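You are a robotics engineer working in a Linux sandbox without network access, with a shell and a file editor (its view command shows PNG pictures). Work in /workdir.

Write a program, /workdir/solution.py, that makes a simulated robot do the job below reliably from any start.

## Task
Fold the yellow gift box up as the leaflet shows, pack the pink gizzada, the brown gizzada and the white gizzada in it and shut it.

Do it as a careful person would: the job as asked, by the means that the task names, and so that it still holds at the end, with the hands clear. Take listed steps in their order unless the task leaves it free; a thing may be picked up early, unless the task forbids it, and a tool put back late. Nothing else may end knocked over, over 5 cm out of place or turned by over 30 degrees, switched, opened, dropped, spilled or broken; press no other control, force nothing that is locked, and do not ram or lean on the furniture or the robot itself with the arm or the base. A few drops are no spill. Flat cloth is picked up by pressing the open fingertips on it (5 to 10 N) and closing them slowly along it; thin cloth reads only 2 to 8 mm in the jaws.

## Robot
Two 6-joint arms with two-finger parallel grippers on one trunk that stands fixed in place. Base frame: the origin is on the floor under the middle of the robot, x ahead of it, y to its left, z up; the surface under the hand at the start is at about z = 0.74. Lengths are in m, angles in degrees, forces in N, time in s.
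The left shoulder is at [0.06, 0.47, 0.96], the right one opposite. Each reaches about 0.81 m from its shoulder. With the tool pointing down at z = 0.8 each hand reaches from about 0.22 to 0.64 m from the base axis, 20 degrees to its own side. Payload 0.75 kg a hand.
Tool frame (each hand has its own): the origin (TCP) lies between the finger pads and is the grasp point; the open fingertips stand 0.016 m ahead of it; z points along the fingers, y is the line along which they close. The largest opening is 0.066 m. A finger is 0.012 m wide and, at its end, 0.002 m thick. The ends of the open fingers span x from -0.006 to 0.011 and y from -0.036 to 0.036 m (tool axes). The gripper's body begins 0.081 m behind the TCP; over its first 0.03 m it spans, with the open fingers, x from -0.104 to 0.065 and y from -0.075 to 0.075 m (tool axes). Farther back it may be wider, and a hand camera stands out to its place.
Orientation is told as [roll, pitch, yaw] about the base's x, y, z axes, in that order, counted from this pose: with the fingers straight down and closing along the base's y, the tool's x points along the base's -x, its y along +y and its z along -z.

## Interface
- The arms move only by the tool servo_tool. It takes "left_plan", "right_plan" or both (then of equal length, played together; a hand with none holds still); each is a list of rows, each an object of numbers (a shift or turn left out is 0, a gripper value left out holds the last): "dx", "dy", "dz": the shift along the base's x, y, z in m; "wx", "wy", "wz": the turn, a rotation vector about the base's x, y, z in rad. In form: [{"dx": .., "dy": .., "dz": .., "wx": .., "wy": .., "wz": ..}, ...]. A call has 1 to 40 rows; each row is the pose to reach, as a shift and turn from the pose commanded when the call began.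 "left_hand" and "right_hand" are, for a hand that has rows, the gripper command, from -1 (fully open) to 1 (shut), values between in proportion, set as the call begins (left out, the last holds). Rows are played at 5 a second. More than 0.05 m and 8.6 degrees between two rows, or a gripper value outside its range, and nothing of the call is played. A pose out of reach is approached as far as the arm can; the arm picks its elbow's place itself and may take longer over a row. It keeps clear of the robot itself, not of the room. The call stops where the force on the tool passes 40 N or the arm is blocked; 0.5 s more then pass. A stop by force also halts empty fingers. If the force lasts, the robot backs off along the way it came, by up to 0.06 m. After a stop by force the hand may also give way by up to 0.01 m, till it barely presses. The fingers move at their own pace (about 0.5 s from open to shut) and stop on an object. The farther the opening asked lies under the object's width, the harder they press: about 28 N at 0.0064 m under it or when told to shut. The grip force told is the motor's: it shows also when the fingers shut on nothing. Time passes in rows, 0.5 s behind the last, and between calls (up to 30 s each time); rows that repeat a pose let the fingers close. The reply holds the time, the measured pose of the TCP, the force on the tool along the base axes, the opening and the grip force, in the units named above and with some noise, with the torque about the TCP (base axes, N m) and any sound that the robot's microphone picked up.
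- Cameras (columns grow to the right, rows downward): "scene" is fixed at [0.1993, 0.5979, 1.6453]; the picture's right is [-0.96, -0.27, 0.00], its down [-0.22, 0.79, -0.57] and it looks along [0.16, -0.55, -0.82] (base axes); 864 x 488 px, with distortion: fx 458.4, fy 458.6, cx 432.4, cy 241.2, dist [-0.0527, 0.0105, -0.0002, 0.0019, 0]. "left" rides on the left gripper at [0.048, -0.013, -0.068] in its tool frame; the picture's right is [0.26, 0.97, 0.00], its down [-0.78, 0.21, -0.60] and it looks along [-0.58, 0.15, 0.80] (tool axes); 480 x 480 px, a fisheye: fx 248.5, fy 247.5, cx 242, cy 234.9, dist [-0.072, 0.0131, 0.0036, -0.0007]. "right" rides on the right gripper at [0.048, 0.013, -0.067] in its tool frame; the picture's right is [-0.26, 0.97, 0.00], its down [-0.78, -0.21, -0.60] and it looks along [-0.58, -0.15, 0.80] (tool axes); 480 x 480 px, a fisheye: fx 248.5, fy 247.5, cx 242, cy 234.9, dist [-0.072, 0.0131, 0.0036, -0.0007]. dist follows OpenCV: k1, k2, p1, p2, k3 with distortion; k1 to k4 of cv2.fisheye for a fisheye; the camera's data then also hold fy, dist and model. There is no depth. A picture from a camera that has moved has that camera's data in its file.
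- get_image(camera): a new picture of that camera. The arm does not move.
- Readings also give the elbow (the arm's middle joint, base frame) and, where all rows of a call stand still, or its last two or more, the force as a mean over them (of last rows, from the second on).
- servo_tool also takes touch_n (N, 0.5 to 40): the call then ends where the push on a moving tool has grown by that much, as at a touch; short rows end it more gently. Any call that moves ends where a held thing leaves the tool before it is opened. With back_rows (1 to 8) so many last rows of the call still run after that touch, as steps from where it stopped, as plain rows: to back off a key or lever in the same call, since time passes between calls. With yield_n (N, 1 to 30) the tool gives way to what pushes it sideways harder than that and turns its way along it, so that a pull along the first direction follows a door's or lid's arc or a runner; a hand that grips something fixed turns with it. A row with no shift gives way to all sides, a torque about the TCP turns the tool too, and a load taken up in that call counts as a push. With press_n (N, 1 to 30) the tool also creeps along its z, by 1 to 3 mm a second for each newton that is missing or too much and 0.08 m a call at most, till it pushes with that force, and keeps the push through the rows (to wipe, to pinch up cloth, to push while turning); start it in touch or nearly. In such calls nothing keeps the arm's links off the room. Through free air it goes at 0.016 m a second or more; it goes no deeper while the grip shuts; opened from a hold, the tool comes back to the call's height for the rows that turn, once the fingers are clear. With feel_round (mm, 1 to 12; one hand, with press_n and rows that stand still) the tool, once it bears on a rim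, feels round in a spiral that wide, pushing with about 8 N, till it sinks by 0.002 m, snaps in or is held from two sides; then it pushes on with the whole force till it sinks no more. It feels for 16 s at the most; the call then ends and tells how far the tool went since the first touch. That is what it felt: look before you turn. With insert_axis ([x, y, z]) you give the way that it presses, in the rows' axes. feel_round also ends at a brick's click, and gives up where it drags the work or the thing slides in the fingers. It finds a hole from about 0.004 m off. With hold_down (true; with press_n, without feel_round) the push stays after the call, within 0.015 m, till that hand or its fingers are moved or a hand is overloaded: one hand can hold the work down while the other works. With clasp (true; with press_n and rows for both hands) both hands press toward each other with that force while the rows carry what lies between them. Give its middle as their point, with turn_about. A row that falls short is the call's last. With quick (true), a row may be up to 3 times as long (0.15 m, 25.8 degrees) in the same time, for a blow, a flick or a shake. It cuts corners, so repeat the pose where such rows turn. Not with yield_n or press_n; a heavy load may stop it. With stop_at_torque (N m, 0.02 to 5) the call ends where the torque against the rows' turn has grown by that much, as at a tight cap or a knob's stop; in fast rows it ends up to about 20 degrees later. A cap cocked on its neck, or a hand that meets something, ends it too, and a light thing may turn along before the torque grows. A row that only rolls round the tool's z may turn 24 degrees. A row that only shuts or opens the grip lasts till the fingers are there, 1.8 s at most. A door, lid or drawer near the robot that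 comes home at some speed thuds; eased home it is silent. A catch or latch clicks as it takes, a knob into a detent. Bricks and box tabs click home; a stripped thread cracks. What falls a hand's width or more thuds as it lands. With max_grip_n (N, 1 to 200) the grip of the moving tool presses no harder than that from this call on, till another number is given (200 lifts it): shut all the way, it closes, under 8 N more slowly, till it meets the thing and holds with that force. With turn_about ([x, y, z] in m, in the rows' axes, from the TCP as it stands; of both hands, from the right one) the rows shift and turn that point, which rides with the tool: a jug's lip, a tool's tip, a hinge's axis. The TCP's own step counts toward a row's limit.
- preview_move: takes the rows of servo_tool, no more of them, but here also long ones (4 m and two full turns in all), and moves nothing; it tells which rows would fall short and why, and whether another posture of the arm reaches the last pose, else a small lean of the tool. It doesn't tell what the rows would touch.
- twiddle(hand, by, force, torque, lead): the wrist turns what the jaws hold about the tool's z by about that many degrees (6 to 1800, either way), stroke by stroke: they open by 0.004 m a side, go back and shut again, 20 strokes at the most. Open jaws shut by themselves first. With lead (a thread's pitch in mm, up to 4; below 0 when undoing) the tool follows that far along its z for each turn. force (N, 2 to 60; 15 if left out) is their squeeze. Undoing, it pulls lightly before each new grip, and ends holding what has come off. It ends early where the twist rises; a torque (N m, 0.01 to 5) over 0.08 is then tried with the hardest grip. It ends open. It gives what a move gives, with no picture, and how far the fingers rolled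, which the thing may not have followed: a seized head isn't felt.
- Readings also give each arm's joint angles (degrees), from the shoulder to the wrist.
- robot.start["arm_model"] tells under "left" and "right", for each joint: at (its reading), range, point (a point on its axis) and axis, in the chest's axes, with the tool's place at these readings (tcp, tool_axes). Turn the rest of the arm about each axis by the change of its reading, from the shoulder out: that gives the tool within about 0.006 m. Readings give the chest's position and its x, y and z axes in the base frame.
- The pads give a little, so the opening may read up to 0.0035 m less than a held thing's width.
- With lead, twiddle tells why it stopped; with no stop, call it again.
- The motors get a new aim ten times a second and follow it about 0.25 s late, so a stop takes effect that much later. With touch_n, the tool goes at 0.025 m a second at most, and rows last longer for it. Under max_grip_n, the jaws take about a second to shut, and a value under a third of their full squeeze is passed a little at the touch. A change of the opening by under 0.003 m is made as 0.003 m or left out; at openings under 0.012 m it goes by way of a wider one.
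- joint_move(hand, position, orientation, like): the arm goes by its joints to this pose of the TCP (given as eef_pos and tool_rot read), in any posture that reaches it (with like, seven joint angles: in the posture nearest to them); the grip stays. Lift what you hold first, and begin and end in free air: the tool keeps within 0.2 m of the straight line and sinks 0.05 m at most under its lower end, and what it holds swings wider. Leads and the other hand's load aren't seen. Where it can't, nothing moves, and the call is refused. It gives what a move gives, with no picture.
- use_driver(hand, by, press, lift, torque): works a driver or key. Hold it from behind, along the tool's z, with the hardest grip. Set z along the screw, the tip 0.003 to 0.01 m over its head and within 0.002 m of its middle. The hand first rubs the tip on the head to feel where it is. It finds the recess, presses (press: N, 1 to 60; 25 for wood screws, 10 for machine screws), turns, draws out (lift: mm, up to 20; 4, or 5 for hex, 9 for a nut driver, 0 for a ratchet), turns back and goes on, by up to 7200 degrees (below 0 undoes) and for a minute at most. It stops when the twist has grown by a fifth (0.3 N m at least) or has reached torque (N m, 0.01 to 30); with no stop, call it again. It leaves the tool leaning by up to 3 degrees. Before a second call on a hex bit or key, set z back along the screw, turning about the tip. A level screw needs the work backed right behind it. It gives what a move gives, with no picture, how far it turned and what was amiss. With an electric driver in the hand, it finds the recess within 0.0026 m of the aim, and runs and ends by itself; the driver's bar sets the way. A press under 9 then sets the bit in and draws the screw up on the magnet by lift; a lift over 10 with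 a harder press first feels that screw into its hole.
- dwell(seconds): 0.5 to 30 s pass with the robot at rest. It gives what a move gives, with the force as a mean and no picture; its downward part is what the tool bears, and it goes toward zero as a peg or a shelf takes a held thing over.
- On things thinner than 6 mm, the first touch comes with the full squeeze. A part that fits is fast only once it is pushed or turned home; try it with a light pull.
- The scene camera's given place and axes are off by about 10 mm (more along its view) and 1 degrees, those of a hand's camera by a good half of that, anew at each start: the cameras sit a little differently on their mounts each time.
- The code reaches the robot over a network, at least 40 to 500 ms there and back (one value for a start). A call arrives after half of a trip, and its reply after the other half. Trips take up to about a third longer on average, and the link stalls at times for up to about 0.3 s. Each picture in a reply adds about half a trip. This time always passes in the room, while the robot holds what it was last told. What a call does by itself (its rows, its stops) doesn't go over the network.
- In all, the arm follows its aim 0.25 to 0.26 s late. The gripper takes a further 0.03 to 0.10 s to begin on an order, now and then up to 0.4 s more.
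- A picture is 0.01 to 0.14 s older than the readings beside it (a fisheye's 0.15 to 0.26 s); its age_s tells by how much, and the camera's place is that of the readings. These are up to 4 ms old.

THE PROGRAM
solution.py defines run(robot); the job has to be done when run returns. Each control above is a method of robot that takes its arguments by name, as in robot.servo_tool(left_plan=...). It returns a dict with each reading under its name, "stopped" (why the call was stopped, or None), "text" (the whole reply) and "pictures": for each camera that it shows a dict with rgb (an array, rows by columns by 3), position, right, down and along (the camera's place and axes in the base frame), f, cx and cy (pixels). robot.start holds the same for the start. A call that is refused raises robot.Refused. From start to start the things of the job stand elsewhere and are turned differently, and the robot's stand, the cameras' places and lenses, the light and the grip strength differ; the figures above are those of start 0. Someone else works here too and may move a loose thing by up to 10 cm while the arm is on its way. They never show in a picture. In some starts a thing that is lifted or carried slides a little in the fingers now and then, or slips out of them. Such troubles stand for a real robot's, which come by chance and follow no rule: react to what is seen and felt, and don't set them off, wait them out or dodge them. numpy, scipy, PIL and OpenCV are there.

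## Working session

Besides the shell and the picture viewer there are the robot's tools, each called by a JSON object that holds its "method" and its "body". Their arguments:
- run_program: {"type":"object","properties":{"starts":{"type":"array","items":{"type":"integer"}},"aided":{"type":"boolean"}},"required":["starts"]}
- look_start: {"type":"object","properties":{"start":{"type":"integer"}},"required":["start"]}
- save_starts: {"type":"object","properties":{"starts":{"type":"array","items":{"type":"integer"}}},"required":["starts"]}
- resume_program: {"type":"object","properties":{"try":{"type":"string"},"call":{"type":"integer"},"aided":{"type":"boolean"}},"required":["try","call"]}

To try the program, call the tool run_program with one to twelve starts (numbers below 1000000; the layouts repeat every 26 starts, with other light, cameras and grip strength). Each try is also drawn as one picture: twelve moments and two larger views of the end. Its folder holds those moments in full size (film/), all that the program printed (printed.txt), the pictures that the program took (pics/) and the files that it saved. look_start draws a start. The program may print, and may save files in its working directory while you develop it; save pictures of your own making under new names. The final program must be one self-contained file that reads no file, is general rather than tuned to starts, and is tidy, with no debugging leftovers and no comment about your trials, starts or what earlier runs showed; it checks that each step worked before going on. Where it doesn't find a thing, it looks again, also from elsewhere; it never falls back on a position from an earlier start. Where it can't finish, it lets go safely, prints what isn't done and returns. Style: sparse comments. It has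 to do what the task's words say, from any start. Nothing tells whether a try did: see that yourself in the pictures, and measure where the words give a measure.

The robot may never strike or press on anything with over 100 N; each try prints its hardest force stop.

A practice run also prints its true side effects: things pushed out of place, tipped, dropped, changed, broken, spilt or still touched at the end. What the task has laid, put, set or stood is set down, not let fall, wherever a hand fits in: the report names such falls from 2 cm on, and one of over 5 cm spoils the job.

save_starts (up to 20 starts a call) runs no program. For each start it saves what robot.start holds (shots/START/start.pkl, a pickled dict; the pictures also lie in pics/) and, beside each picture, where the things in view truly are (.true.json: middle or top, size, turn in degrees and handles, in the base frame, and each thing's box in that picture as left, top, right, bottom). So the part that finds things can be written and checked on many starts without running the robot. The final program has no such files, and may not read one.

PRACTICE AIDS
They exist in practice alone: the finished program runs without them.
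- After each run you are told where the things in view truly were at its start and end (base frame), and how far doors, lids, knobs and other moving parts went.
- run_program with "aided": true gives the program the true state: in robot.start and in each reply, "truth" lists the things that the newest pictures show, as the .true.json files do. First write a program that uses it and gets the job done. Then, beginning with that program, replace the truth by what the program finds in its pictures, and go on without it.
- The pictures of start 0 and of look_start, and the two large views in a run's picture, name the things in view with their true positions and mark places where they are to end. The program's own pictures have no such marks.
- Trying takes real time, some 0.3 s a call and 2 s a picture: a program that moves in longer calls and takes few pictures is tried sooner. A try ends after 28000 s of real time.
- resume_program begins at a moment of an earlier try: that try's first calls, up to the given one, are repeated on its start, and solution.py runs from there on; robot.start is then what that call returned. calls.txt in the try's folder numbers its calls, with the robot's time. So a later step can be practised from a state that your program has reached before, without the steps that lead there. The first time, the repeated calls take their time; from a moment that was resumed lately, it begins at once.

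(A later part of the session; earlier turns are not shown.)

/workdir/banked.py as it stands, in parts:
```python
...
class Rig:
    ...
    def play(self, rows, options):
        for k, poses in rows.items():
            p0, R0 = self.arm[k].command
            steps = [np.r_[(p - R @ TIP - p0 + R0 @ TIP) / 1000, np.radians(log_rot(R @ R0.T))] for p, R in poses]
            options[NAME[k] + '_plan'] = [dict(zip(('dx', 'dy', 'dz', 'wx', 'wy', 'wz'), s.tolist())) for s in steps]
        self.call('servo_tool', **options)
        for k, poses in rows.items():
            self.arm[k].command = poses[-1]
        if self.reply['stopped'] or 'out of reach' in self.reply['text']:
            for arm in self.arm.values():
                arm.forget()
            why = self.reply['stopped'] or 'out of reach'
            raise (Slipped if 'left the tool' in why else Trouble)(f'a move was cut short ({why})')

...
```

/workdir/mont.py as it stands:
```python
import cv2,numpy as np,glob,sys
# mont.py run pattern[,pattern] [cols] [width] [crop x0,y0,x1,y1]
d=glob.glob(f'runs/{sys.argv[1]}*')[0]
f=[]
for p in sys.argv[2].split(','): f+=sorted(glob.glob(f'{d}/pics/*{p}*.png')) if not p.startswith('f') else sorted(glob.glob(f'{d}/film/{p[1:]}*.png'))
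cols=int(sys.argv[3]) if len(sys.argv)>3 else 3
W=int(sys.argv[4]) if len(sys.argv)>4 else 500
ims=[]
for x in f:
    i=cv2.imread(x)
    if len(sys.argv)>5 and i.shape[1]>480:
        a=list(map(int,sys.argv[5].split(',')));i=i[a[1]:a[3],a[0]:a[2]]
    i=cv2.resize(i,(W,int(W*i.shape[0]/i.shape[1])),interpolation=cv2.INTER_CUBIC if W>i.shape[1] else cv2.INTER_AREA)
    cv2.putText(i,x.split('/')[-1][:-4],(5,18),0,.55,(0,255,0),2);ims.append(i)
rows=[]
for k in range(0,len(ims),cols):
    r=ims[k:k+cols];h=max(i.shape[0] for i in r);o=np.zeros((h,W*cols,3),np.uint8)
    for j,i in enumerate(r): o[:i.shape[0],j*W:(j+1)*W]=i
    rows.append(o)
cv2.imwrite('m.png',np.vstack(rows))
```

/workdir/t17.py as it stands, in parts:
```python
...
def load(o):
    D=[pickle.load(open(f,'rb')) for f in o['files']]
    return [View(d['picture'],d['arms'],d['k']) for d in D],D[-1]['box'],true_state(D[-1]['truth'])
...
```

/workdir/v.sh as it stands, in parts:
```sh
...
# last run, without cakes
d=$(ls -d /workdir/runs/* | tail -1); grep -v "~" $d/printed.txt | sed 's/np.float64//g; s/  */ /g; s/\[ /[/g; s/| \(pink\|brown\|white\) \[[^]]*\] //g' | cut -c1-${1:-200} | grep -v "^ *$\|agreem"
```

```bash
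cd /workdir && ls runs/084_start47/pics runs/084_start47/film | tail -30; grep -h "gripped\|lifted" runs/07[0-7]*/printed.txt runs/08[0-2]*/printed.txt | grep -o "^[0-9]* [a-z]* \| w[0-9]* g[0-9]*" | tr '\n' ' ' | sed 's/[0-9]* gripped/\ngripped/g' | sed 's/[0-9]* lifted//' | sort | uniq -c | sort -rn | head -40
```

```text
runs/084_start47/film:
00_0s.png
01_22s.png
02_62s.png
03_95s.png
04_123s.png
05_169s.png
06_253s.png
07_313s.png
08_390s.png
09_485s.png
10_672s.png
11_782s.png

runs/084_start47/pics:
463_left.json
463_left.png
465_left.json
465_left.png
     13 gripped   w46 g2    w46 g2 
      4 gripped   w46 g3    w46 g2 
      4 gripped   w45 g2    w45 g2 
      2 gripped   w47 g2    w43 g3 
      2 gripped   w46 g6    w43 g4 
      2 gripped   w44 g4    w44 g4 
      2 gripped   w44 g2    w44 g3 
      2 gripped   w43 g4    w43 g4 
      1 gripped   w47 g7    w45 g3 
      1 gripped   w47 g3    w47 g2 
      1 gripped   w47 g2    w47 g2 
      1 gripped   w47 g2    w47 g1 
      1 gripped   w47 g2    w46 g2 
      1 gripped   w47 g2    w44 g3 
      1 gripped   w47 g2    w43 g9 527 lifted   w0 g26 
      1 gripped   w46 g6    w44 g3 
      1 gripped   w46 g3    w46 g2 517 lifted   w0 g16 
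      1 gripped   w46 g3    w42 g4 
      1 gripped   w46 g2    w46 g1 507 lifted   w0 g15 
      1 gripped   w46 g2    w46 g1 
      1 gripped   w46 g2    w44 g3 
      1 gripped   w46 g2    w43 g4 
      1 gripped   w46 g2    w42 g4 
      1 gripped   w46 g2    w41 g9 
      1 gripped   w46 g11    w43 g4 
      1 gripped   w46 g1    w45 g1 
      1 gripped   w45 g9    w44 g2 547 lifted   w0 g21 
      1 gripped   w45 g4    w45 g3 
      1 gripped   w45 g4    w44 g2 
      1 gripped   w45 g3    w45 g3 583 lifted   w0 g24 608 lifted   w0 g26 633 lifted   w0 g25 658 lifted   w0 g23 683 lifted   w0 g26 
      1 gripped   w45 g3    w45 g3 526 lifted   w0 g20 
      1 gripped   w45 g3    w45 g3 515 lifted   w0 g26 562 lifted   w0 g19 587 lifted   w0 g18 612 lifted   w0 g18 637 lifted   w0 g20 662 lifted   w0 g19 687 lifted   w0 g19 553 lifted   w58 g0 561 lifted   w59 g0 
      1 gripped   w45 g3    w45 g2 
      1 gripped   w45 g2    w44 g3 
      1 gripped   w45 g1    w44 g2 
      1 gripped   w44 g8    w42 g4 
      1 gripped   w44 g4    w44 g3 
      1 gripped   w44 g3    w44 g3 573 lifted   w0 g25 
      1 gripped   w44 g3    w44 g3 542 lifted   w0 g26 
      1 gripped   w44 g3    w44 g2 
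```

```bash
cd /workdir && python3 mont.py 084_start47 463_left,465_left 2 600
```

```text
(no output)
```

View /workdir/m.png

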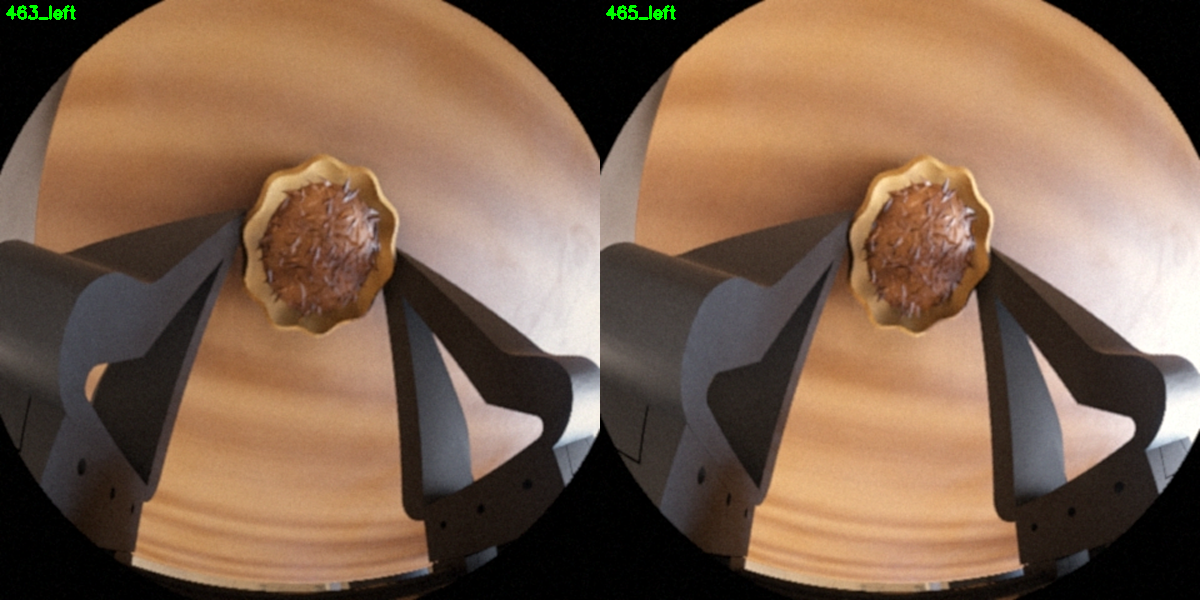

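{"method": "resume_program", "body": {"try": "083_start47", "call": 414, "aided": true}}

```text
start 47: the program ran to its end; ended at 784 s after 3 calls; force stops 0; side effects: brown gizzada is still touched; picture: runs/085_start47/film.png
truly, at the start (base frame, m): yellow gift box middle [0.378, -0.095, 0.741], turned -87.0 degrees; pink gizzada middle [0.375, 0.251, 0.749], turned 79.0 degrees; yellow gift box inside top [0.382, -0.094, 0.743], turned -87.0 degrees; brown gizzada middle [0.685, 0.206, 0.749], turned 29.0 degrees; white gizzada middle [0.511, -0.288, 0.749], turned 88.0 degrees; yellow gift box front wall middle [0.303, -0.099, 0.741], turned to 0.0 degrees (shut 90.0, open 0.0); yellow gift box right front ear middle [0.311, -0.225, 0.741], turned to -0.0 degrees (shut 90.0, open 0.0); yellow gift box right outer wall middle [0.385, -0.227, 0.741], turned to -0.0 degrees (shut 90.0, open 0.0); yellow gift box right wall top middle [0.387, -0.254, 0.741], turned to 0.0 degrees (shut 90.0, open 0.0); yellow gift box right inner wall middle [0.388, -0.281, 0.741], turned to 0.0 degrees (shut 90.0, open 0.0); yellow gift box left inner wall middle [0.369, 0.091, 0.741], turned to 0.0 degrees (shut 90.0, open 0.0); yellow gift box back wall middle [0.454, -0.091, 0.741], turned to -0.0 degrees (shut 90.0, open 0.0); yellow gift box right back ear middle [0.459, -0.218, 0.741], turned to 0.0 degrees (shut 90.0, open 0.0); yellow gift box left wall top middle [0.37, 0.065, 0.741], turned to 0.0 degrees (shut 90.0, open 0.0); yellow gift box left outer wall middle [0.372, 0.038, 0.741], turned to -0.0 degrees (shut 90.0, open 0.0); yellow gift box left front ear middle [0.298, 0.028, 0.741], turned to -0.0 degrees (shut 90.0, open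 0.0)
truly, at the end (base frame, m): yellow gift box middle [0.391, 0.023, 0.741], turned -90.0 degrees; pink gizzada middle [0.392, 0.069, 0.752], turned 46.0 degrees; yellow gift box inside top [0.395, 0.023, 0.743], turned -90.0 degrees; brown gizzada middle [0.608, 0.346, 0.77], turned 88.0 degrees; white gizzada middle [0.452, -0.344, 0.749], turned 58.0 degrees; yellow gift box right lid wing middle [0.441, -0.092, 0.841], turned to 2.4 degrees (shut 90.0, open 0.0); yellow gift box tuck flap middle [0.442, 0.022, 0.91], turned to 0.0 degrees (shut 90.0, open 0.0); yellow gift box right wall top middle [0.39, -0.083, 0.79], turned to 79.5 degrees (shut 90.0, open 0.0); yellow gift box lid middle [0.442, 0.022, 0.839], turned to 0.1 degrees (shut 90.0, open 0.0); yellow gift box right inner wall middle [0.39, -0.079, 0.768], turned to 99.5 degrees (shut 90.0, open 0.0); yellow gift box right outer wall middle [0.39, -0.086, 0.766], turned to 89.5 degrees (shut 90.0, open 0.0); yellow gift box back wall middle [0.442, 0.022, 0.766], turned to 90.2 degrees (shut 90.0, open 0.0); yellow gift box front wall middle [0.34, 0.023, 0.765], turned to 90.2 degrees (shut 90.0, open 0.0); yellow gift box left lid wing middle [0.443, 0.136, 0.841], turned to 0.0 degrees (shut 90.0, open 0.0); yellow gift box left outer wall middle [0.392, 0.131, 0.766], turned to 89.4 degrees (shut 90.0, open 0.0); yellow gift box left wall top middle [0.392, 0.128, 0.79], turned to 82.8 degrees (shut 90.0, open 0.0)
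truly, parts that move: yellow gift box front wall turns from 90 (shut) to 0 (open) degrees: 0 at the start, 0 to 90.2 on the way, 90.2 at the end; yellow gift box right front ear turns from 90 (shut) to 0 (open) degrees: -0 at the start, -0 to -0 on the way, -0 at the end; yellow gift box right outer wall turns from 90 (shut) to 0 (open) degrees: -0 at the start, -0 to 89.5 on the way, 89.5 at the end; yellow gift box right wall top turns from 90 (shut) to 0 (open) degrees: 0 at the start, 0 to 79.5 on the way, 79.5 at the end; yellow gift box right inner wall turns from 90 (shut) to 0 (open) degrees: 0 at the start, 0 to 99.5 on the way, 99.5 at the end; yellow gift box left inner wall turns from 90 (shut) to 0 (open) degrees: 0 at the start, 0 to 0 on the way, 0 at the end; yellow gift box back wall turns from 90 (shut) to 0 (open) degrees: -0 at the start, -0 to 90.2 on the way, 90.2 at the end; yellow gift box right back ear turns from 90 (shut) to 0 (open) degrees: 0 at the start, 0 to 0 on the way, 0 at the end
{'t': 781.1, 'left_eef_pos': [0.6007, 0.3473, 0.78], 'left_tool_rot': [-0.6, 18.6, 179.2], 'left_force': [1.1, -0.5, -4.7], 'left_ft_torque': [-0.1, -0.1, -0.02], 'left_width': 0.039, 'left_finger_force': 1.8, 'left_joint angles': [14.6, 42.5, 0.0, 82.3, -8.1, 37.4, -160.5], 'left_elbow': [0.2988, 0.408, 1.141], "left joints allow a turn about the tool's z of": [10.0, -330.0]}
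[{'name': 'brown gizzada', 'centre': [0.608, 0.346, 0.769], 'size': [0.052, 0.052, 0.018], 'yaw': 88.0, 'tilt': 1, 'foot_top_z': [0.76, 0.778]}]
ce: [3.9, 3.4, -1.5]
right_ft_torque: [-0.06, 0.03, 0.0]
right_width: 0.0659
right_finger_force: 0.1
right_joint angles: [37.7, 17.5, 0.0, 89.1, 22.6, 58.0, -64.1]
right_elbow: [0.176, -0.3802, 1.2281]
left joints allow a turn about the tool's z of: [10.0, -330.0]
chest position: [-0.0, -0.0, 0.96]
chest axes: [[1.0, 0.0, 0.0], [0.0, 1.0, 0.0], [0.0, 0.0, 1.0]]
stops so far: 1, the hardest at 40 N
{}
[{'name': 'brown gizzada', 'centre': [0.608, 0.346, 0.769], 'size': [0.052, 0.052, 0.018], 'yaw': 88.0, 'tilt': 1, 'foot_top_z': [0.76, 0.778]}]
{'t': 783.4, 'left_eef_pos': [0.6008, 0.3473, 0.7806], 'left_tool_rot': [-0.7, 18.6, 179.1], 'left_force': [1.6, 0.3, -4.6], 'left_mean force': [0.84, 0.13, -4.6], 'left_ft_torque': [-0.05, 0.0, -0.07], 'left_width': 0.0398, 'left_finger_force': 4.5, 'left_joint angles': [14.6, 42.5, 0.0, 82.3, -8.2, 37.5, -160.5], 'left_elbow': [0.2988, 0.408, 1.141]}
[{'name': 'brown gizzada', 'centre': [0.608, 0.346, 0.77], 'size': [0.052, 0.052, 0.018], 'yaw': 88.0, 'tilt': 1, 'foot_top_z': [0.76, 0.779]}]
{}
[{'name': 'brown gizzada', 'centre': [0.608, 0.346, 0.77], 'size': [0.052, 0.052, 0.018], 'yaw': 88.0, 'tilt': 1, 'foot_top_z': [0.761, 0.779]}]
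```

{"method": "resume_program", "body": {"try": "083_start47", "call": 416, "aided": true}}

```text
start 47: the program ran to its end; ended at 788 s after 3 calls; force stops 0; side effects: none; picture: runs/086_start47/film.png
truly, at the start (base frame, m): yellow gift box middle [0.378, -0.095, 0.741], turned -87.0 degrees; pink gizzada middle [0.375, 0.251, 0.749], turned 79.0 degrees; yellow gift box inside top [0.382, -0.094, 0.743], turned -87.0 degrees; brown gizzada middle [0.685, 0.206, 0.749], turned 29.0 degrees; white gizzada middle [0.511, -0.288, 0.749], turned 88.0 degrees; yellow gift box front wall middle [0.303, -0.099, 0.741], turned to 0.0 degrees (shut 90.0, open 0.0); yellow gift box right front ear middle [0.311, -0.225, 0.741], turned to -0.0 degrees (shut 90.0, open 0.0); yellow gift box right outer wall middle [0.385, -0.227, 0.741], turned to -0.0 degrees (shut 90.0, open 0.0); yellow gift box right wall top middle [0.387, -0.254, 0.741], turned to 0.0 degrees (shut 90.0, open 0.0); yellow gift box right inner wall middle [0.388, -0.281, 0.741], turned to 0.0 degrees (shut 90.0, open 0.0); yellow gift box left inner wall middle [0.369, 0.091, 0.741], turned to 0.0 degrees (shut 90.0, open 0.0); yellow gift box back wall middle [0.454, -0.091, 0.741], turned to -0.0 degrees (shut 90.0, open 0.0); yellow gift box right back ear middle [0.459, -0.218, 0.741], turned to 0.0 degrees (shut 90.0, open 0.0); yellow gift box left wall top middle [0.37, 0.065, 0.741], turned to 0.0 degrees (shut 90.0, open 0.0); yellow gift box left outer wall middle [0.372, 0.038, 0.741], turned to -0.0 degrees (shut 90.0, open 0.0); yellow gift box left front ear middle [0.298, 0.028, 0.741], turned to -0.0 degrees (shut 90.0, open 0.0)
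truly, at the end (base frame, m): yellow gift box middle [0.391, 0.023, 0.741], turned -90.0 degrees; pink gizzada middle [0.392, 0.069, 0.752], turned 46.0 degrees; yellow gift box inside top [0.395, 0.023, 0.743], turned -90.0 degrees; brown gizzada middle [0.608, 0.346, 0.749], turned 89.0 degrees; white gizzada middle [0.452, -0.344, 0.749], turned 58.0 degrees; yellow gift box right lid wing middle [0.441, -0.092, 0.841], turned to 2.4 degrees (shut 90.0, open 0.0); yellow gift box tuck flap middle [0.442, 0.022, 0.91], turned to 0.0 degrees (shut 90.0, open 0.0); yellow gift box right wall top middle [0.39, -0.083, 0.79], turned to 79.5 degrees (shut 90.0, open 0.0); yellow gift box lid middle [0.442, 0.022, 0.839], turned to 0.1 degrees (shut 90.0, open 0.0); yellow gift box right inner wall middle [0.39, -0.079, 0.768], turned to 99.5 degrees (shut 90.0, open 0.0); yellow gift box right outer wall middle [0.39, -0.086, 0.766], turned to 89.5 degrees (shut 90.0, open 0.0); yellow gift box back wall middle [0.442, 0.022, 0.766], turned to 90.2 degrees (shut 90.0, open 0.0); yellow gift box left lid wing middle [0.443, 0.136, 0.841], turned to 0.0 degrees (shut 90.0, open 0.0); yellow gift box front wall middle [0.34, 0.023, 0.765], turned to 90.2 degrees (shut 90.0, open 0.0); yellow gift box left wall top middle [0.392, 0.128, 0.79], turned to 82.8 degrees (shut 90.0, open 0.0); yellow gift box left outer wall middle [0.392, 0.131, 0.766], turned to 89.4 degrees (shut 90.0, open 0.0)
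truly, parts that move: yellow gift box front wall turns from 90 (shut) to 0 (open) degrees: 0 at the start, 0 to 90.2 on the way, 90.2 at the end; yellow gift box right front ear turns from 90 (shut) to 0 (open) degrees: -0 at the start, -0 to -0 on the way, -0 at the end; yellow gift box right outer wall turns from 90 (shut) to 0 (open) degrees: -0 at the start, -0 to 89.5 on the way, 89.5 at the end; yellow gift box right wall top turns from 90 (shut) to 0 (open) degrees: 0 at the start, 0 to 79.5 on the way, 79.5 at the end; yellow gift box right inner wall turns from 90 (shut) to 0 (open) degrees: 0 at the start, 0 to 99.5 on the way, 99.5 at the end; yellow gift box left inner wall turns from 90 (shut) to 0 (open) degrees: 0 at the start, 0 to 0 on the way, 0 at the end; yellow gift box back wall turns from 90 (shut) to 0 (open) degrees: -0 at the start, -0 to 90.2 on the way, 90.2 at the end; yellow gift box right back ear turns from 90 (shut) to 0 (open) degrees: 0 at the start, 0 to 0 on the way, 0 at the end
{'t': 784.5, 'left_eef_pos': [0.5835, 0.3469, 0.8298], 'left_tool_rot': [-0.3, 18.5, 179.2], 'left_force': [10.2, -2.5, -3.7], 'left_ft_torque': [0.03, -0.14, -0.13], 'left_width': 0.053, 'left_finger_force': 0.0, 'left_joint angles': [15.0, 34.5, 0.0, 86.4, -7.3, 41.3, -161.1], 'left_elbow': [0.2718, 0.413, 1.173], "left joints allow a turn about the tool's z of": [10.0, -330.0]}
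[{'name': 'brown gizzada', 'centre': [0.608, 0.346, 0.749], 'size': [0.052, 0.052, 0.018], 'yaw': 89.0, 'tilt': 0, 'foot_top_z': [0.74, 0.758]}]
ce: [3.5, 3.1, -1.5]
right_ft_torque: [-0.06, 0.03, 0.0]
right_width: 0.0659
right_finger_force: 0.1
right_joint angles: [37.7, 17.4, 0.0, 89.1, 22.6, 58.0, -64.1]
right_elbow: [0.176, -0.3802, 1.2281]
left joints allow a turn about the tool's z of: [10.0, -330.0]
chest position: [-0.0, -0.0, 0.96]
chest axes: [[1.0, 0.0, 0.0], [0.0, 1.0, 0.0], [0.0, 0.0, 1.0]]
stops so far: 1, the hardest at 40 N
{}
[{'name': 'brown gizzada', 'centre': [0.608, 0.346, 0.749], 'size': [0.052, 0.052, 0.018], 'yaw': 89.0, 'tilt': 0, 'foot_top_z': [0.74, 0.758]}]
{'t': 786.9, 'left_eef_pos': [0.5829, 0.3466, 0.8303], 'left_tool_rot': [-0.4, 18.5, 179.1], 'left_force': [9.6, -2.1, -4.0], 'left_mean force': [9.51, -1.78, -3.82], 'left_ft_torque': [0.06, -0.13, -0.11], 'left_width': 0.053, 'left_finger_force': 0.0, 'left_joint angles': [15.0, 34.4, 0.0, 86.5, -7.3, 41.4, -161.1], 'left_elbow': [0.271, 0.4128, 1.1738]}
[{'name': 'brown gizzada', 'centre': [0.608, 0.346, 0.749], 'size': [0.052, 0.052, 0.018], 'yaw': 89.0, 'tilt': 0, 'foot_top_z': [0.74, 0.758]}]
{}
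[{'name': 'brown gizzada', 'centre': [0.608, 0.346, 0.749], 'size': [0.052, 0.052, 0.018], 'yaw': 89.0, 'tilt': 0, 'foot_top_z': [0.74, 0.758]}]
```

```bash
cd /workdir && sed -n 452,478p runs/083_start47/calls.txt | tr '\n' ';' | sed 's/ s / /g; s/servo_tool/sv/g'; python3 mont.py 083_start47 513_left,527_left,540_left 3 480
```

```text
452 840.4 get_image;453 844.2 sv;454 845.1 sv;455 845.5 get_image;456 845.9 get_image;457 848.4 sv;458 849.5 sv;459 849.8 get_image;460 850.3 get_image;461 854.6 sv;462 855.6 sv;463 855.9 get_image;464 857.9 sv;465 861.7 sv;466 863.1 sv;467 866.0 sv;468 869.2 sv;469 870.8 sv;470 872.4 sv;471 874.0 sv;472 875.3 sv;473 878.5 sv;474 882.1 sv;475 883.1 sv;476 883.5 get_image;477 884.0 get_image;478 887.9 sv;
```

{"method": "resume_program", "body": {"try": "083_start47", "call": 440, "aided": true}}

```text
start 47: the program ran to its end; ended at 825 s after 3 calls; force stops 0; side effects: brown gizzada broken; brown gizzada is still touched; picture: runs/087_start47/film.png
truly, at the start (base frame, m): yellow gift box middle [0.378, -0.095, 0.741], turned -87.0 degrees; pink gizzada middle [0.375, 0.251, 0.749], turned 79.0 degrees; yellow gift box inside top [0.382, -0.094, 0.743], turned -87.0 degrees; brown gizzada middle [0.685, 0.206, 0.749], turned 29.0 degrees; white gizzada middle [0.511, -0.288, 0.749], turned 88.0 degrees; yellow gift box front wall middle [0.303, -0.099, 0.741], turned to 0.0 degrees (shut 90.0, open 0.0); yellow gift box right front ear middle [0.311, -0.225, 0.741], turned to -0.0 degrees (shut 90.0, open 0.0); yellow gift box right outer wall middle [0.385, -0.227, 0.741], turned to -0.0 degrees (shut 90.0, open 0.0); yellow gift box right wall top middle [0.387, -0.254, 0.741], turned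 to 0.0 degrees (shut 90.0, open 0.0); yellow gift box right inner wall middle [0.388, -0.281, 0.741], turned to 0.0 degrees (shut 90.0, open 0.0); yellow gift box left inner wall middle [0.369, 0.091, 0.741], turned to 0.0 degrees (shut 90.0, open 0.0); yellow gift box back wall middle [0.454, -0.091, 0.741], turned to -0.0 degrees (shut 90.0, open 0.0); yellow gift box right back ear middle [0.459, -0.218, 0.741], turned to 0.0 degrees (shut 90.0, open 0.0); yellow gift box left wall top middle [0.37, 0.065, 0.741], turned to 0.0 degrees (shut 90.0, open 0.0); yellow gift box left outer wall middle [0.372, 0.038, 0.741], turned to -0.0 degrees (shut 90.0, open 0.0); yellow gift box left front ear middle [0.298, 0.028, 0.741], turned to -0.0 degrees (shut 90.0, open 0.0)
truly, at the end (base frame, m): yellow gift box middle [0.391, 0.023, 0.741], turned -90.0 degrees; pink gizzada middle [0.392, 0.069, 0.752], turned 46.0 degrees; yellow gift box inside top [0.395, 0.023, 0.743], turned -90.0 degrees; brown gizzada middle [0.606, 0.345, 0.771], turned 89.0 degrees; white gizzada middle [0.452, -0.344, 0.749], turned 58.0 degrees; yellow gift box right lid wing middle [0.441, -0.092, 0.841], turned to 2.4 degrees (shut 90.0, open 0.0); yellow gift box tuck flap middle [0.442, 0.022, 0.91], turned to 0.0 degrees (shut 90.0, open 0.0); yellow gift box right wall top middle [0.39, -0.083, 0.79], turned to 79.5 degrees (shut 90.0, open 0.0); yellow gift box lid middle [0.442, 0.022, 0.839], turned to 0.1 degrees (shut 90.0, open 0.0); yellow gift box right inner wall middle [0.39, -0.079, 0.768], turned to 99.5 degrees (shut 90.0, open 0.0); yellow gift box right outer wall middle [0.39, -0.086, 0.766], turned to 89.5 degrees (shut 90.0, open 0.0); yellow gift box back wall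 middle [0.442, 0.022, 0.766], turned to 90.2 degrees (shut 90.0, open 0.0); yellow gift box front wall middle [0.34, 0.023, 0.765], turned to 90.2 degrees (shut 90.0, open 0.0); yellow gift box left lid wing middle [0.443, 0.136, 0.841], turned to 0.0 degrees (shut 90.0, open 0.0); yellow gift box left outer wall middle [0.392, 0.131, 0.766], turned to 89.4 degrees (shut 90.0, open 0.0); yellow gift box left wall top middle [0.392, 0.128, 0.79], turned to 82.8 degrees (shut 90.0, open 0.0)
truly, parts that move: yellow gift box front wall turns from 90 (shut) to 0 (open) degrees: 0 at the start, 0 to 90.2 on the way, 90.2 at the end; yellow gift box right front ear turns from 90 (shut) to 0 (open) degrees: -0 at the start, -0 to -0 on the way, -0 at the end; yellow gift box right outer wall turns from 90 (shut) to 0 (open) degrees: -0 at the start, -0 to 89.5 on the way, 89.5 at the end; yellow gift box right wall top turns from 90 (shut) to 0 (open) degrees: 0 at the start, 0 to 79.5 on the way, 79.5 at the end; yellow gift box right inner wall turns from 90 (shut) to 0 (open) degrees: 0 at the start, 0 to 99.5 on the way, 99.5 at the end; yellow gift box left inner wall turns from 90 (shut) to 0 (open) degrees: 0 at the start, 0 to 96.2 on the way, 96.2 at the end; yellow gift box back wall turns from 90 (shut) to 0 (open) degrees: -0 at the start, -0 to 90.2 on the way, 90.2 at the end; yellow gift box right back ear turns from 90 (shut) to 0 (open) degrees: 0 at the start, 0 to 0 on the way, 0 at the end
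{'t': 821.6, 'left_eef_pos': [0.6, 0.3461, 0.7812], 'left_tool_rot': [-0.3, 18.7, 179.4], 'left_force': [5.1, -2.1, -4.7], 'left_ft_torque': [-0.04, -0.03, 0.04], 'left_width': 0.0374, 'left_finger_force': 11.0, 'left_joint angles': [14.7, 42.3, 0.0, 82.7, -8.0, 37.2, -160.3], 'left_elbow': [0.2978, 0.408, 1.142], "left joints allow a turn about the tool's z of": [10.0, -330.0]}
[{'name': 'brown gizzada', 'centre': [0.606, 0.345, 0.771], 'size': [0.052, 0.052, 0.018], 'yaw': 89.0, 'tilt': 0, 'foot_top_z': [0.761, 0.78]}]
: [-3.8, -2.4, -0.1]
right_ft_torque: [-0.07, 0.04, 0.0]
right_width: 0.0659
right_finger_force: 0.1
right_joint angles: [37.6, 17.6, 0.0, 88.8, 22.6, 57.9, -64.5]
right_elbow: [0.177, -0.3802, 1.2281]
left joints allow a turn about the tool's z of: [10.0, -330.0]
chest position: [-0.0, -0.0, 0.96]
chest axes: [[1.0, 0.0, 0.0], [0.0, 1.0, 0.0], [0.0, 0.0, 1.0]]
stops so far: 1, the hardest at 40 N
{}
[{'name': 'brown gizzada', 'centre': [0.606, 0.345, 0.771], 'size': [0.052, 0.052, 0.018], 'yaw': 89.0, 'tilt': 0, 'foot_top_z': [0.761, 0.78]}]
{'t': 823.9, 'left_eef_pos': [0.6, 0.3464, 0.7817], 'left_tool_rot': [-0.4, 18.7, 179.3], 'left_force': [4.3, -0.8, -4.5], 'left_mean force': [3.86, -0.95, -4.12], 'left_ft_torque': [-0.04, 0.06, -0.01], 'left_width': 0.0379, 'left_finger_force': 5.0, 'left_joint angles': [14.7, 42.2, 0.0, 82.6, -8.1, 37.3, -160.3], 'left_elbow': [0.2978, 0.408, 1.142]}
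[{'name': 'brown gizzada', 'centre': [0.606, 0.345, 0.771], 'size': [0.052, 0.052, 0.018], 'yaw': 89.0, 'tilt': 0, 'foot_top_z': [0.762, 0.78]}]
{}
[{'name': 'brown gizzada', 'centre': [0.606, 0.345, 0.771], 'size': [0.052, 0.052, 0.018], 'yaw': 89.0, 'tilt': 0, 'foot_top_z': [0.762, 0.78]}]
```

View /workdir/m.png

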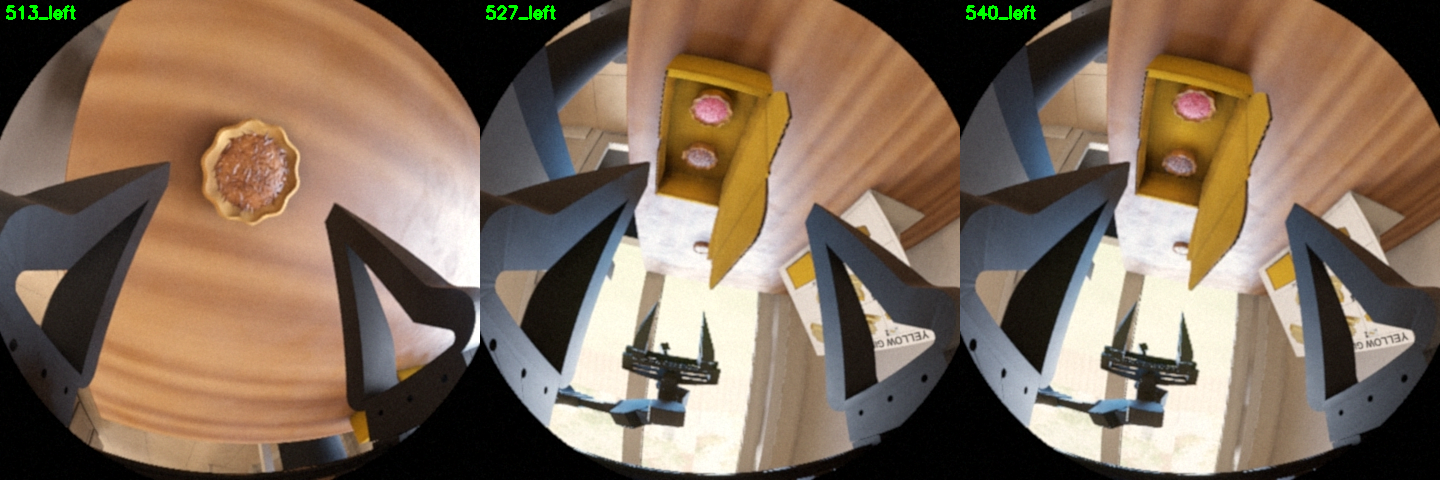

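```bash
cd /workdir && python3 - <<'E'
import glob,json,collections
c=collections.Counter()
for f in glob.glob('shots/*/pics/*scene.true.json'):
    t=json.load(open(f)); t=t['things'] if isinstance(t,dict) else t
    for x in t:
        if x['name'].endswith('gizzada'): c[tuple(x['size'])]+=1
print(c)
E
cat > solution.py <<'E'
def cake(r):
    t=r.get('truth') or []
    t=t['things'] if isinstance(t,dict) else t
    return [(x['centre'],x['tilt']) for x in t if 'brown' in x['name']]
def run(robot):
    def go(w=None,dz=0,n=4,**kw):
        if w is not None: kw['left_hand']=1-w/33
        r=robot.servo_tool(left_plan=[{'dz':dz/1000*min((i+1)/3,1)} for i in range(n)],**kw)
        print(w,dz,r['left_width'],r['left_finger_force'],cake(r),r['stopped'])
    for w in (54,50,47,44):
        go(w);go(n=1)
    go(dz=23);go();go();go(dz=-23)
    go(58);go(45.5);go();go(dz=23);go();go(dz=-23);go(42.4);go();go();go(58);go(42.5);go();go(66)
E
```

```text
Counter({(0.052, 0.052, 0.018): 78})
```

{"method": "resume_program", "body": {"try": "083_start47", "call": 412, "aided": true}}

```text
start 47: the program ran to its end; ended at 816 s after 25 calls; force stops 1, the hardest at 40 N; side effects: none; picture: runs/088_start47/film.png
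truly, at the start (base frame, m): yellow gift box middle [0.378, -0.095, 0.741], turned -87.0 degrees; pink gizzada middle [0.375, 0.251, 0.749], turned 79.0 degrees; yellow gift box inside top [0.382, -0.094, 0.743], turned -87.0 degrees; brown gizzada middle [0.685, 0.206, 0.749], turned 29.0 degrees; white gizzada middle [0.511, -0.288, 0.749], turned 88.0 degrees; yellow gift box front wall middle [0.303, -0.099, 0.741], turned to 0.0 degrees (shut 90.0, open 0.0); yellow gift box right front ear middle [0.311, -0.225, 0.741], turned to -0.0 degrees (shut 90.0, open 0.0); yellow gift box right outer wall middle [0.385, -0.227, 0.741], turned to -0.0 degrees (shut 90.0, open 0.0); yellow gift box right wall top middle [0.387, -0.254, 0.741], turned to 0.0 degrees (shut 90.0, open 0.0); yellow gift box right inner wall middle [0.388, -0.281, 0.741], turned to 0.0 degrees (shut 90.0, open 0.0); yellow gift box left inner wall middle [0.369, 0.091, 0.741], turned to 0.0 degrees (shut 90.0, open 0.0); yellow gift box back wall middle [0.454, -0.091, 0.741], turned to -0.0 degrees (shut 90.0, open 0.0); yellow gift box right back ear middle [0.459, -0.218, 0.741], turned to 0.0 degrees (shut 90.0, open 0.0); yellow gift box left wall top middle [0.37, 0.065, 0.741], turned to 0.0 degrees (shut 90.0, open 0.0); yellow gift box left outer wall middle [0.372, 0.038, 0.741], turned to -0.0 degrees (shut 90.0, open 0.0); yellow gift box left front ear middle [0.298, 0.028, 0.741], turned to -0.0 degrees (shut 90.0, open 0.0)
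truly, at the end (base frame, m): yellow gift box middle [0.391, 0.023, 0.741], turned -90.0 degrees; pink gizzada middle [0.392, 0.069, 0.752], turned 46.0 degrees; yellow gift box inside top [0.395, 0.023, 0.743], turned -90.0 degrees; brown gizzada middle [0.611, 0.345, 0.749], turned 88.0 degrees; white gizzada middle [0.452, -0.344, 0.749], turned 58.0 degrees; yellow gift box right lid wing middle [0.441, -0.092, 0.841], turned to 2.4 degrees (shut 90.0, open 0.0); yellow gift box tuck flap middle [0.442, 0.022, 0.91], turned to 0.0 degrees (shut 90.0, open 0.0); yellow gift box right wall top middle [0.39, -0.083, 0.79], turned to 79.5 degrees (shut 90.0, open 0.0); yellow gift box lid middle [0.442, 0.022, 0.839], turned to 0.1 degrees (shut 90.0, open 0.0); yellow gift box right inner wall middle [0.39, -0.079, 0.768], turned to 99.5 degrees (shut 90.0, open 0.0); yellow gift box right outer wall middle [0.39, -0.086, 0.766], turned to 89.5 degrees (shut 90.0, open 0.0); yellow gift box right back ear middle [0.42, -0.083, 0.764], turned to 89.4 degrees (shut 90.0, open 0.0); yellow gift box right front ear middle [0.361, -0.082, 0.764], turned to 89.4 degrees (shut 90.0, open 0.0); yellow gift box back wall middle [0.442, 0.022, 0.766], turned to 90.2 degrees (shut 90.0, open 0.0); yellow gift box front wall middle [0.34, 0.023, 0.765], turned to 90.2 degrees (shut 90.0, open 0.0); yellow gift box left lid wing middle [0.443, 0.136, 0.841], turned to 0.0 degrees (shut 90.0, open 0.0)
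truly, parts that move: yellow gift box front wall turns from 90 (shut) to 0 (open) degrees: 0 at the start, 0 to 157.7 on the way, 90.2 at the end; yellow gift box right front ear turns from 90 (shut) to 0 (open) degrees: -0 at the start, -68.4 to 172 on the way, 89.4 at the end; yellow gift box right outer wall turns from 90 (shut) to 0 (open) degrees: -0 at the start, -2.5 to 90.7 on the way, 89.5 at the end; yellow gift box right wall top turns from 90 (shut) to 0 (open) degrees: 0 at the start, 0 to 99.2 on the way, 79.5 at the end; yellow gift box right inner wall turns from 90 (shut) to 0 (open) degrees: 0 at the start, 0 to 107.6 on the way, 99.5 at the end; yellow gift box left inner wall turns from 90 (shut) to 0 (open) degrees: 0 at the start, 0 to 109.7 on the way, 96.2 at the end; yellow gift box back wall turns from 90 (shut) to 0 (open) degrees: -0 at the start, -0 to 157.7 on the way, 90.2 at the end; yellow gift box right back ear turns from 90 (shut) to 0 (open) degrees: 0 at the start, -63.5 to 172 on the way, 89.4 at the end
54 0 0.0541 0.0 [([0.61, 0.347, 0.749], 0)] None
None 0 0.0541 0.1 [([0.61, 0.347, 0.749], 0)] None
50 0 0.0501 0.3 [([0.61, 0.346, 0.749], 0)] None
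None 0 0.0501 0.2 [([0.61, 0.346, 0.749], 0)] None
47 0 0.0466 1.5 [([0.61, 0.345, 0.749], 0)] stopped in row 3 (left hand): the held thing left the tool; the commanded pose is now the measured one
None 0 0.0466 1.6 [([0.61, 0.345, 0.749], 0)] None
44 0 0.0445 2.4 [([0.61, 0.346, 0.749], 1)] None
None 0 0.0445 2.6 [([0.61, 0.346, 0.749], 1)] None
None 23 0.0445 2.4 [([0.607, 0.347, 0.762], 1)] None
None 0 0.0445 2.3 [([0.607, 0.347, 0.762], 1)] None
None 0 0.0445 3.2 [([0.608, 0.347, 0.763], 1)] None
None -23 0.0445 2.6 [([0.611, 0.345, 0.754], 1)] None
58 0 0.0584 0.1 [([0.609, 0.347, 0.749], 0)] None
45.5 0 0.0459 1.6 [([0.609, 0.346, 0.749], 0)] None
None 0 0.0459 1.3 [([0.609, 0.346, 0.749], 0)] None
None 23 0.0459 2.0 [([0.605, 0.347, 0.756], 1)] None
None 0 0.0459 1.7 [([0.605, 0.347, 0.757], 1)] None
None -23 0.0459 1.5 [([0.61, 0.345, 0.75], 1)] None
42.4 0 0.0422 4.3 [([0.611, 0.344, 0.75], 1)] stopped in row 3 (left hand): the held thing left the tool; the commanded pose is now the measured one
None 0 0.0422 4.4 [([0.61, 0.344, 0.749], 1)] None
None 0 0.0422 4.3 [([0.61, 0.344, 0.749], 1)] None
58 0 0.0582 0.1 [([0.61, 0.344, 0.749], 0)] None
42.5 0 0.0432 3.8 [([0.611, 0.345, 0.749], 0)] None
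None 0 0.0432 2.8 [([0.611, 0.345, 0.749], 0)] None
66 0 0.0659 0.1 [([0.611, 0.345, 0.749], 0)] None
```

```bash
cd /workdir && sed -n 156,192p runs/083_start47/calls.txt | tr '\n' ';' | sed 's/ s / /g; s/servo_tool/sv/g'; echo; grep -l "40 N" runs/*/printed.txt; grep -h -B6 "40 N" runs/08[0-2]*/printed.txt | cut -c1-200 | head -40; ls -d runs/08*; grep -h hover runs/07[0-7]*/printed.txt | sed 's/np.float64//g' | head -40
```

```text
156 287.4 get_image;157 287.8 get_image;158 290.6 sv;159 292.6 sv;160 294.0 sv;161 295.1 sv;162 297.2 sv;163 298.8 sv;164 301.2 sv;165 303.0 sv;166 304.4 sv;167 306.8 sv;168 307.8 sv;169 308.2 get_image;170 308.6 get_image;171 311.4 sv;172 313.4 sv;173 314.8 sv;174 316.1 sv;175 318.1 sv;176 319.6 sv;177 322.1 sv;178 323.4 sv;179 325.3 sv;180 327.1 sv;181 328.5 sv;182 331.8 sv;183 333.4 sv;184 335.2 sv;185 336.6 sv;186 339.8 sv;187 341.5 sv;188 342.6 joint_move;189 343.7 joint_move;190 344.7 sv;191 345.0 get_image;192 345.5 get_image;
runs/007_start22/printed.txt
runs/049_start22/printed.txt
runs/056_start22/printed.txt
runs/073_start12/printed.txt
runs/073_start23/printed.txt
runs/079_start42/printed.txt
runs/080_start42/printed.txt
runs/083_start47/printed.txt
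runs/084_start47/printed.txt
runs/085_start47/printed.txt
runs/086_start47/printed.txt
runs/087_start47/printed.txt
187 looked | l [-140   21  208] e[-1  1  1] w66 g0 | r [140  16 207] e[-1 -1 -1] w66 g0 | box d[-1.6  0.1] 0.3 L=-0
   seen [353.4   0.8 270.7] F=1/0
== lift the front wall call 187 t 354.5
   hover {-1: np.float64(1.9), 1: np.float64(2.5)} {-1: np.float64(2.733329741544007), 1: np.float64(3.238131102767804)}
192 grip | l [-72 -70   4] e[ 0 -2  2] w57 g10 | r [ 72 -70   5] e[ 0 -2  2] w58 g13 | box d[-1.5 -0.8] 0.3 
194 lift | l [-70 -70  16] e[ 2 -7  0] w43 g0 | r [ 71 -66  16] e[-2 -2  0] w45 g0 | box d[-1.6 -0.5] 0.4 F=8
  !! stopped in row 2 (right hand): the force on the tool passed its limit at 40 N (the readings are from after the stop); the commanded pose is now the measured one []
    q left [ 57.  26. 113.  23.  24. -55.]
    q right [ 58.  26. 113.  22.  21. -61.]
While trying to lift the front wall: a move was cut short (stopped in row 2 (right hand): the force on the tool passed its limit at 40 N (the readings are from after the stop); the commanded pose is n
runs/080_start42
runs/080_start44
runs/081_start42
runs/082_start42
runs/083_start26
runs/083_start27
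runs/083_start29
runs/083_start33
runs/083_start34
runs/083_start37
runs/083_start41
runs/083_start43
runs/083_start47
runs/083_start50
runs/083_start70
runs/083_start72
runs/084_start47
runs/085_start47
runs/086_start47
runs/087_start47
runs/088_start47
   hover {-1: (1.4), 1: (1.5)} {-1: (2.3399134979783334), 1: (2.419637512912149)}
   hover {-1: (1.9), 1: (1.4)} {-1: (2.7220971990588154), 1: (2.3631336485227386)}
   hover {-1: (1.4), 1: (2.4)} {-1: (2.35264865197027), 1: (3.2160670660937445)}
   hover {-1: (1.3), 1: (2.2)} {-1: (2.239001125339236), 1: (3.049329342033296)}
   hover {-1: (1.5), 1: (2.2)} {-1: (2.371743529357343), 1: (3.044401259058657)}
   hover {-1: (1.9), 1: (2.4)} {-1: (2.749599156772128), 1: (3.162257439307739)}
   hover {-1: (1.8), 1: (2.2)} {-1: (2.6612403659224624), 1: (3.011351846008731)}
   hover {-1: (1.8), 1: (1.5)} {-1: (2.6620861119644244), 1: (2.3663756545128782)}
   hover {-1: (2.0), 1: (2.4)} {-1: (2.843541218650479), 1: (3.169032601264102)}
   hover {-1: (1.7), 1: (2.0)} {-1: (2.6050323483041766), 1: (2.8561640624020352)}
   hover {-1: (1.7), 1: (1.9)} {-1: (2.568007229794085), 1: (2.751366577793262)}
   hover {-1: (2.2), 1: (1.2)} {-1: (3.0234026184418648), 1: (2.141356544049592)}
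   hover {-1: (2.4), 1: (1.6)} {-1: (3.19937677056439), 1: (2.460146323265884)}
   hover {-1: (1.9), 1: (1.2)} {-1: (2.7407881178199998), 1: (2.1782844875472622)}
   hover {-1: (1.4), 1: (1.6)} {-1: (2.320533759847853), 1: (2.4720470059387445)}
   hover {-1: (4.8), 1: (4.9)} {-1: (5.309992871172432), 1: (5.329822851882055)}
   hover {-1: (2.3), 1: (1.5)} {-1: (3.0660246031663636), 1: (2.4456625278836768)}
   hover {-1: (1.7), 1: (2.0)} {-1: (2.619606204435608), 1: (2.865844050343399)}
   hover {-1: (1.5), 1: (2.6)} {-1: (2.4108215671935955), 1: (3.328001109370171)}
   hover {-1: (1.4), 1: (2.3)} {-1: (2.3477884376995584), 1: (3.1002840637079876)}
```

```bash
cd /workdir && cat > solution.py <<'E'
def run(robot):
    r=robot.start
    print({k:r[k] for k in r if k.startswith(('left','right')) and 'elbow' not in k and 'allow' not in k})
    for c in ('left','right','scene'): robot.get_image(camera=c)
E
grep -B12 -A3 "40 N" runs/073_start12/printed.txt runs/073_start23/printed.txt | cut -d- -f2- | grep -v "~\|   q " | cut -c1-170 | head -40; sed -n '/lift the front/,/fold the front/p' runs/081_start42/printed.txt runs/082_start42/printed.txt | cut -c1-200 | head -70
```

```text
444 roll 226 | r [89  3 47] e[-4  8 20] w39 g4 | box d[-7.6  6.5] 2.4 L=-1
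445 roll 236 | r [89  3 45] e[-8  8 23] w39 g3 | box d[-7.6  6.5] 2.4 rbe=110 rfe=111
446 roll 245 | r [91  3 44] e[-9  8 25] w37 g3 | box d[-7.5  6.5] 2.4 rbe=106 rfe=106
447 roll 252 | r [93  3 45] e[-9  8 27] w33 g3 | box d[-7.6  6.5] 2.4 rbe=102 rfe=102 ro=54
448 roll 260 | r [95  3 45] e[-10   8  29] w29 g7 | box d[-7.6  6.5] 2.4 rbe=99 rfe=99 ri=22 rt=94
449 roll 270 | r [97  3 44] e[-12   8  30] w27 g22 | box d[-7.6  6.5] 2.4 rbe=94 rfe=94 ri=11 ro=52 rt=103
450 squeeze | r [99  3 44] e[-10   8  29] w27 g10 | box d[-7.6  6.5] 2.4 rbe=86 rfe=86 ro=50
451 level | r [106   4  42] e[ 1  9 25] w28 g11 | box d[-7.6  6.5] 2.4 rfe=85 ri=-4 ro=38 rt=121
runs/073_start12/printed.txt:  !! stopped in row 4 (right hand): the force on the tool passed its limit at 40 N (the readings are from after the stop); the commanded pose
runs/073_start12/printed.txt:While trying to roll the right side in: a move was cut short (stopped in row 4 (right hand): the force on the tool passed its limit at 40 N (
-
534 lid 50 | l [  2 -38  86] e[2 0 1] w0 g26 | r [ 1  4 90] e[ 0  0 -3] w0 g26 | pink [-61.3   6.9  12. ] | brown [60.6 15.9 12. ] | white [-1.3  6.4 12. ] | box d[-1.9  
535 lid 55 | l [  0 -37  78] e[0 3 1] w0 g26 | r [ 2  3 91] e[1 2 3] w0 g26 | pink [-61.3   8.9  12. ] | brown [60.6 16.9 12. ] | white [-1.3  7.4 12. ] | box d[-2.   6.9
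536 lid 60 | l [  0 -40  72] e[0 2 1] w0 g26 | r [ 2  1 89] e[1 3 4] w0 g25 | box d[-2.  7.] 0.8 L=58
537 lid 65 | l [ -4 -42  66] e[-4  2  0] w0 g26 | r [ 2  0 87] e[0 5 7] w0 g25 | brown [60.6 15.9 12. ] | box d[-2.   6.9] 0.8 L=60 T=102
538 lid 70 | l [ -6 -43  59] e[-6  2 -4] w0 g25 | r [ 0 -3 83] e[-1  4  8] w0 g26 | brown [60.6 16.9 12. ] | box d[-2.4  7. ] 0.7 L=64
539 lid 73 | l [ -3 -44  58] e[-3  2  0] w0 g26 | r [ 0 -3 82] e[-1  6 10] w0 g26 | brown [59.6 16.9 12. ] | box d[-3.  7.] 0.7 T=101
540 alone | l [-59 -66 101] e[ 1  0 -1] w0 g26 | pink [-62.3   8.9  12. ] | box d[-3.  7.] 0.7 F=88 T=99
542 lid 80 | l [-184  -45  102] e[0 0 0] w0 g25 | r [ 0 -2 82] e[-1  8 17] w0 g26 | white [-2.3  7.4 12. ] | box d[-3.2  6.9] 0.7 
543 lid 86 | r [-1 -2 82] e[-2  8 23] w0 g25 | box d[-3.1  7. ] 0.7 F=87 T=97
544 lid 91 | r [-1 -2 82] e[-2  9 28] w0 g26 | box d[-3.1  7. ] 0.7 L=66 T=96
runs/073_start23/printed.txt:  !! stopped in row 3 (right hand): the force on the tool passed its limit at 40 N (the readings are from after the stop); the commanded pose
runs/073_start23/printed.txt:While trying to shut the lid: a move was cut short (stopped in row 3 (right hand): the force on the tool passed its limit at 40 N (the readin
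   agreement 0.948
559 looked | l [-154   31  211] e[0 1 0] w66 g0 | r [125  35 212] e[-1  1  3] w66 g0 | pink [-63.1   1.9  12. ] | brown [59.8  9.  12. ] | white [-2.1  0.5 12. ] | box d[
   seen [385.5   3.9 -90.5] L=38/38 T=80/79 lw=90/97 lo=86/90 lt=76/80 rw=88/97 ro=85/90
```

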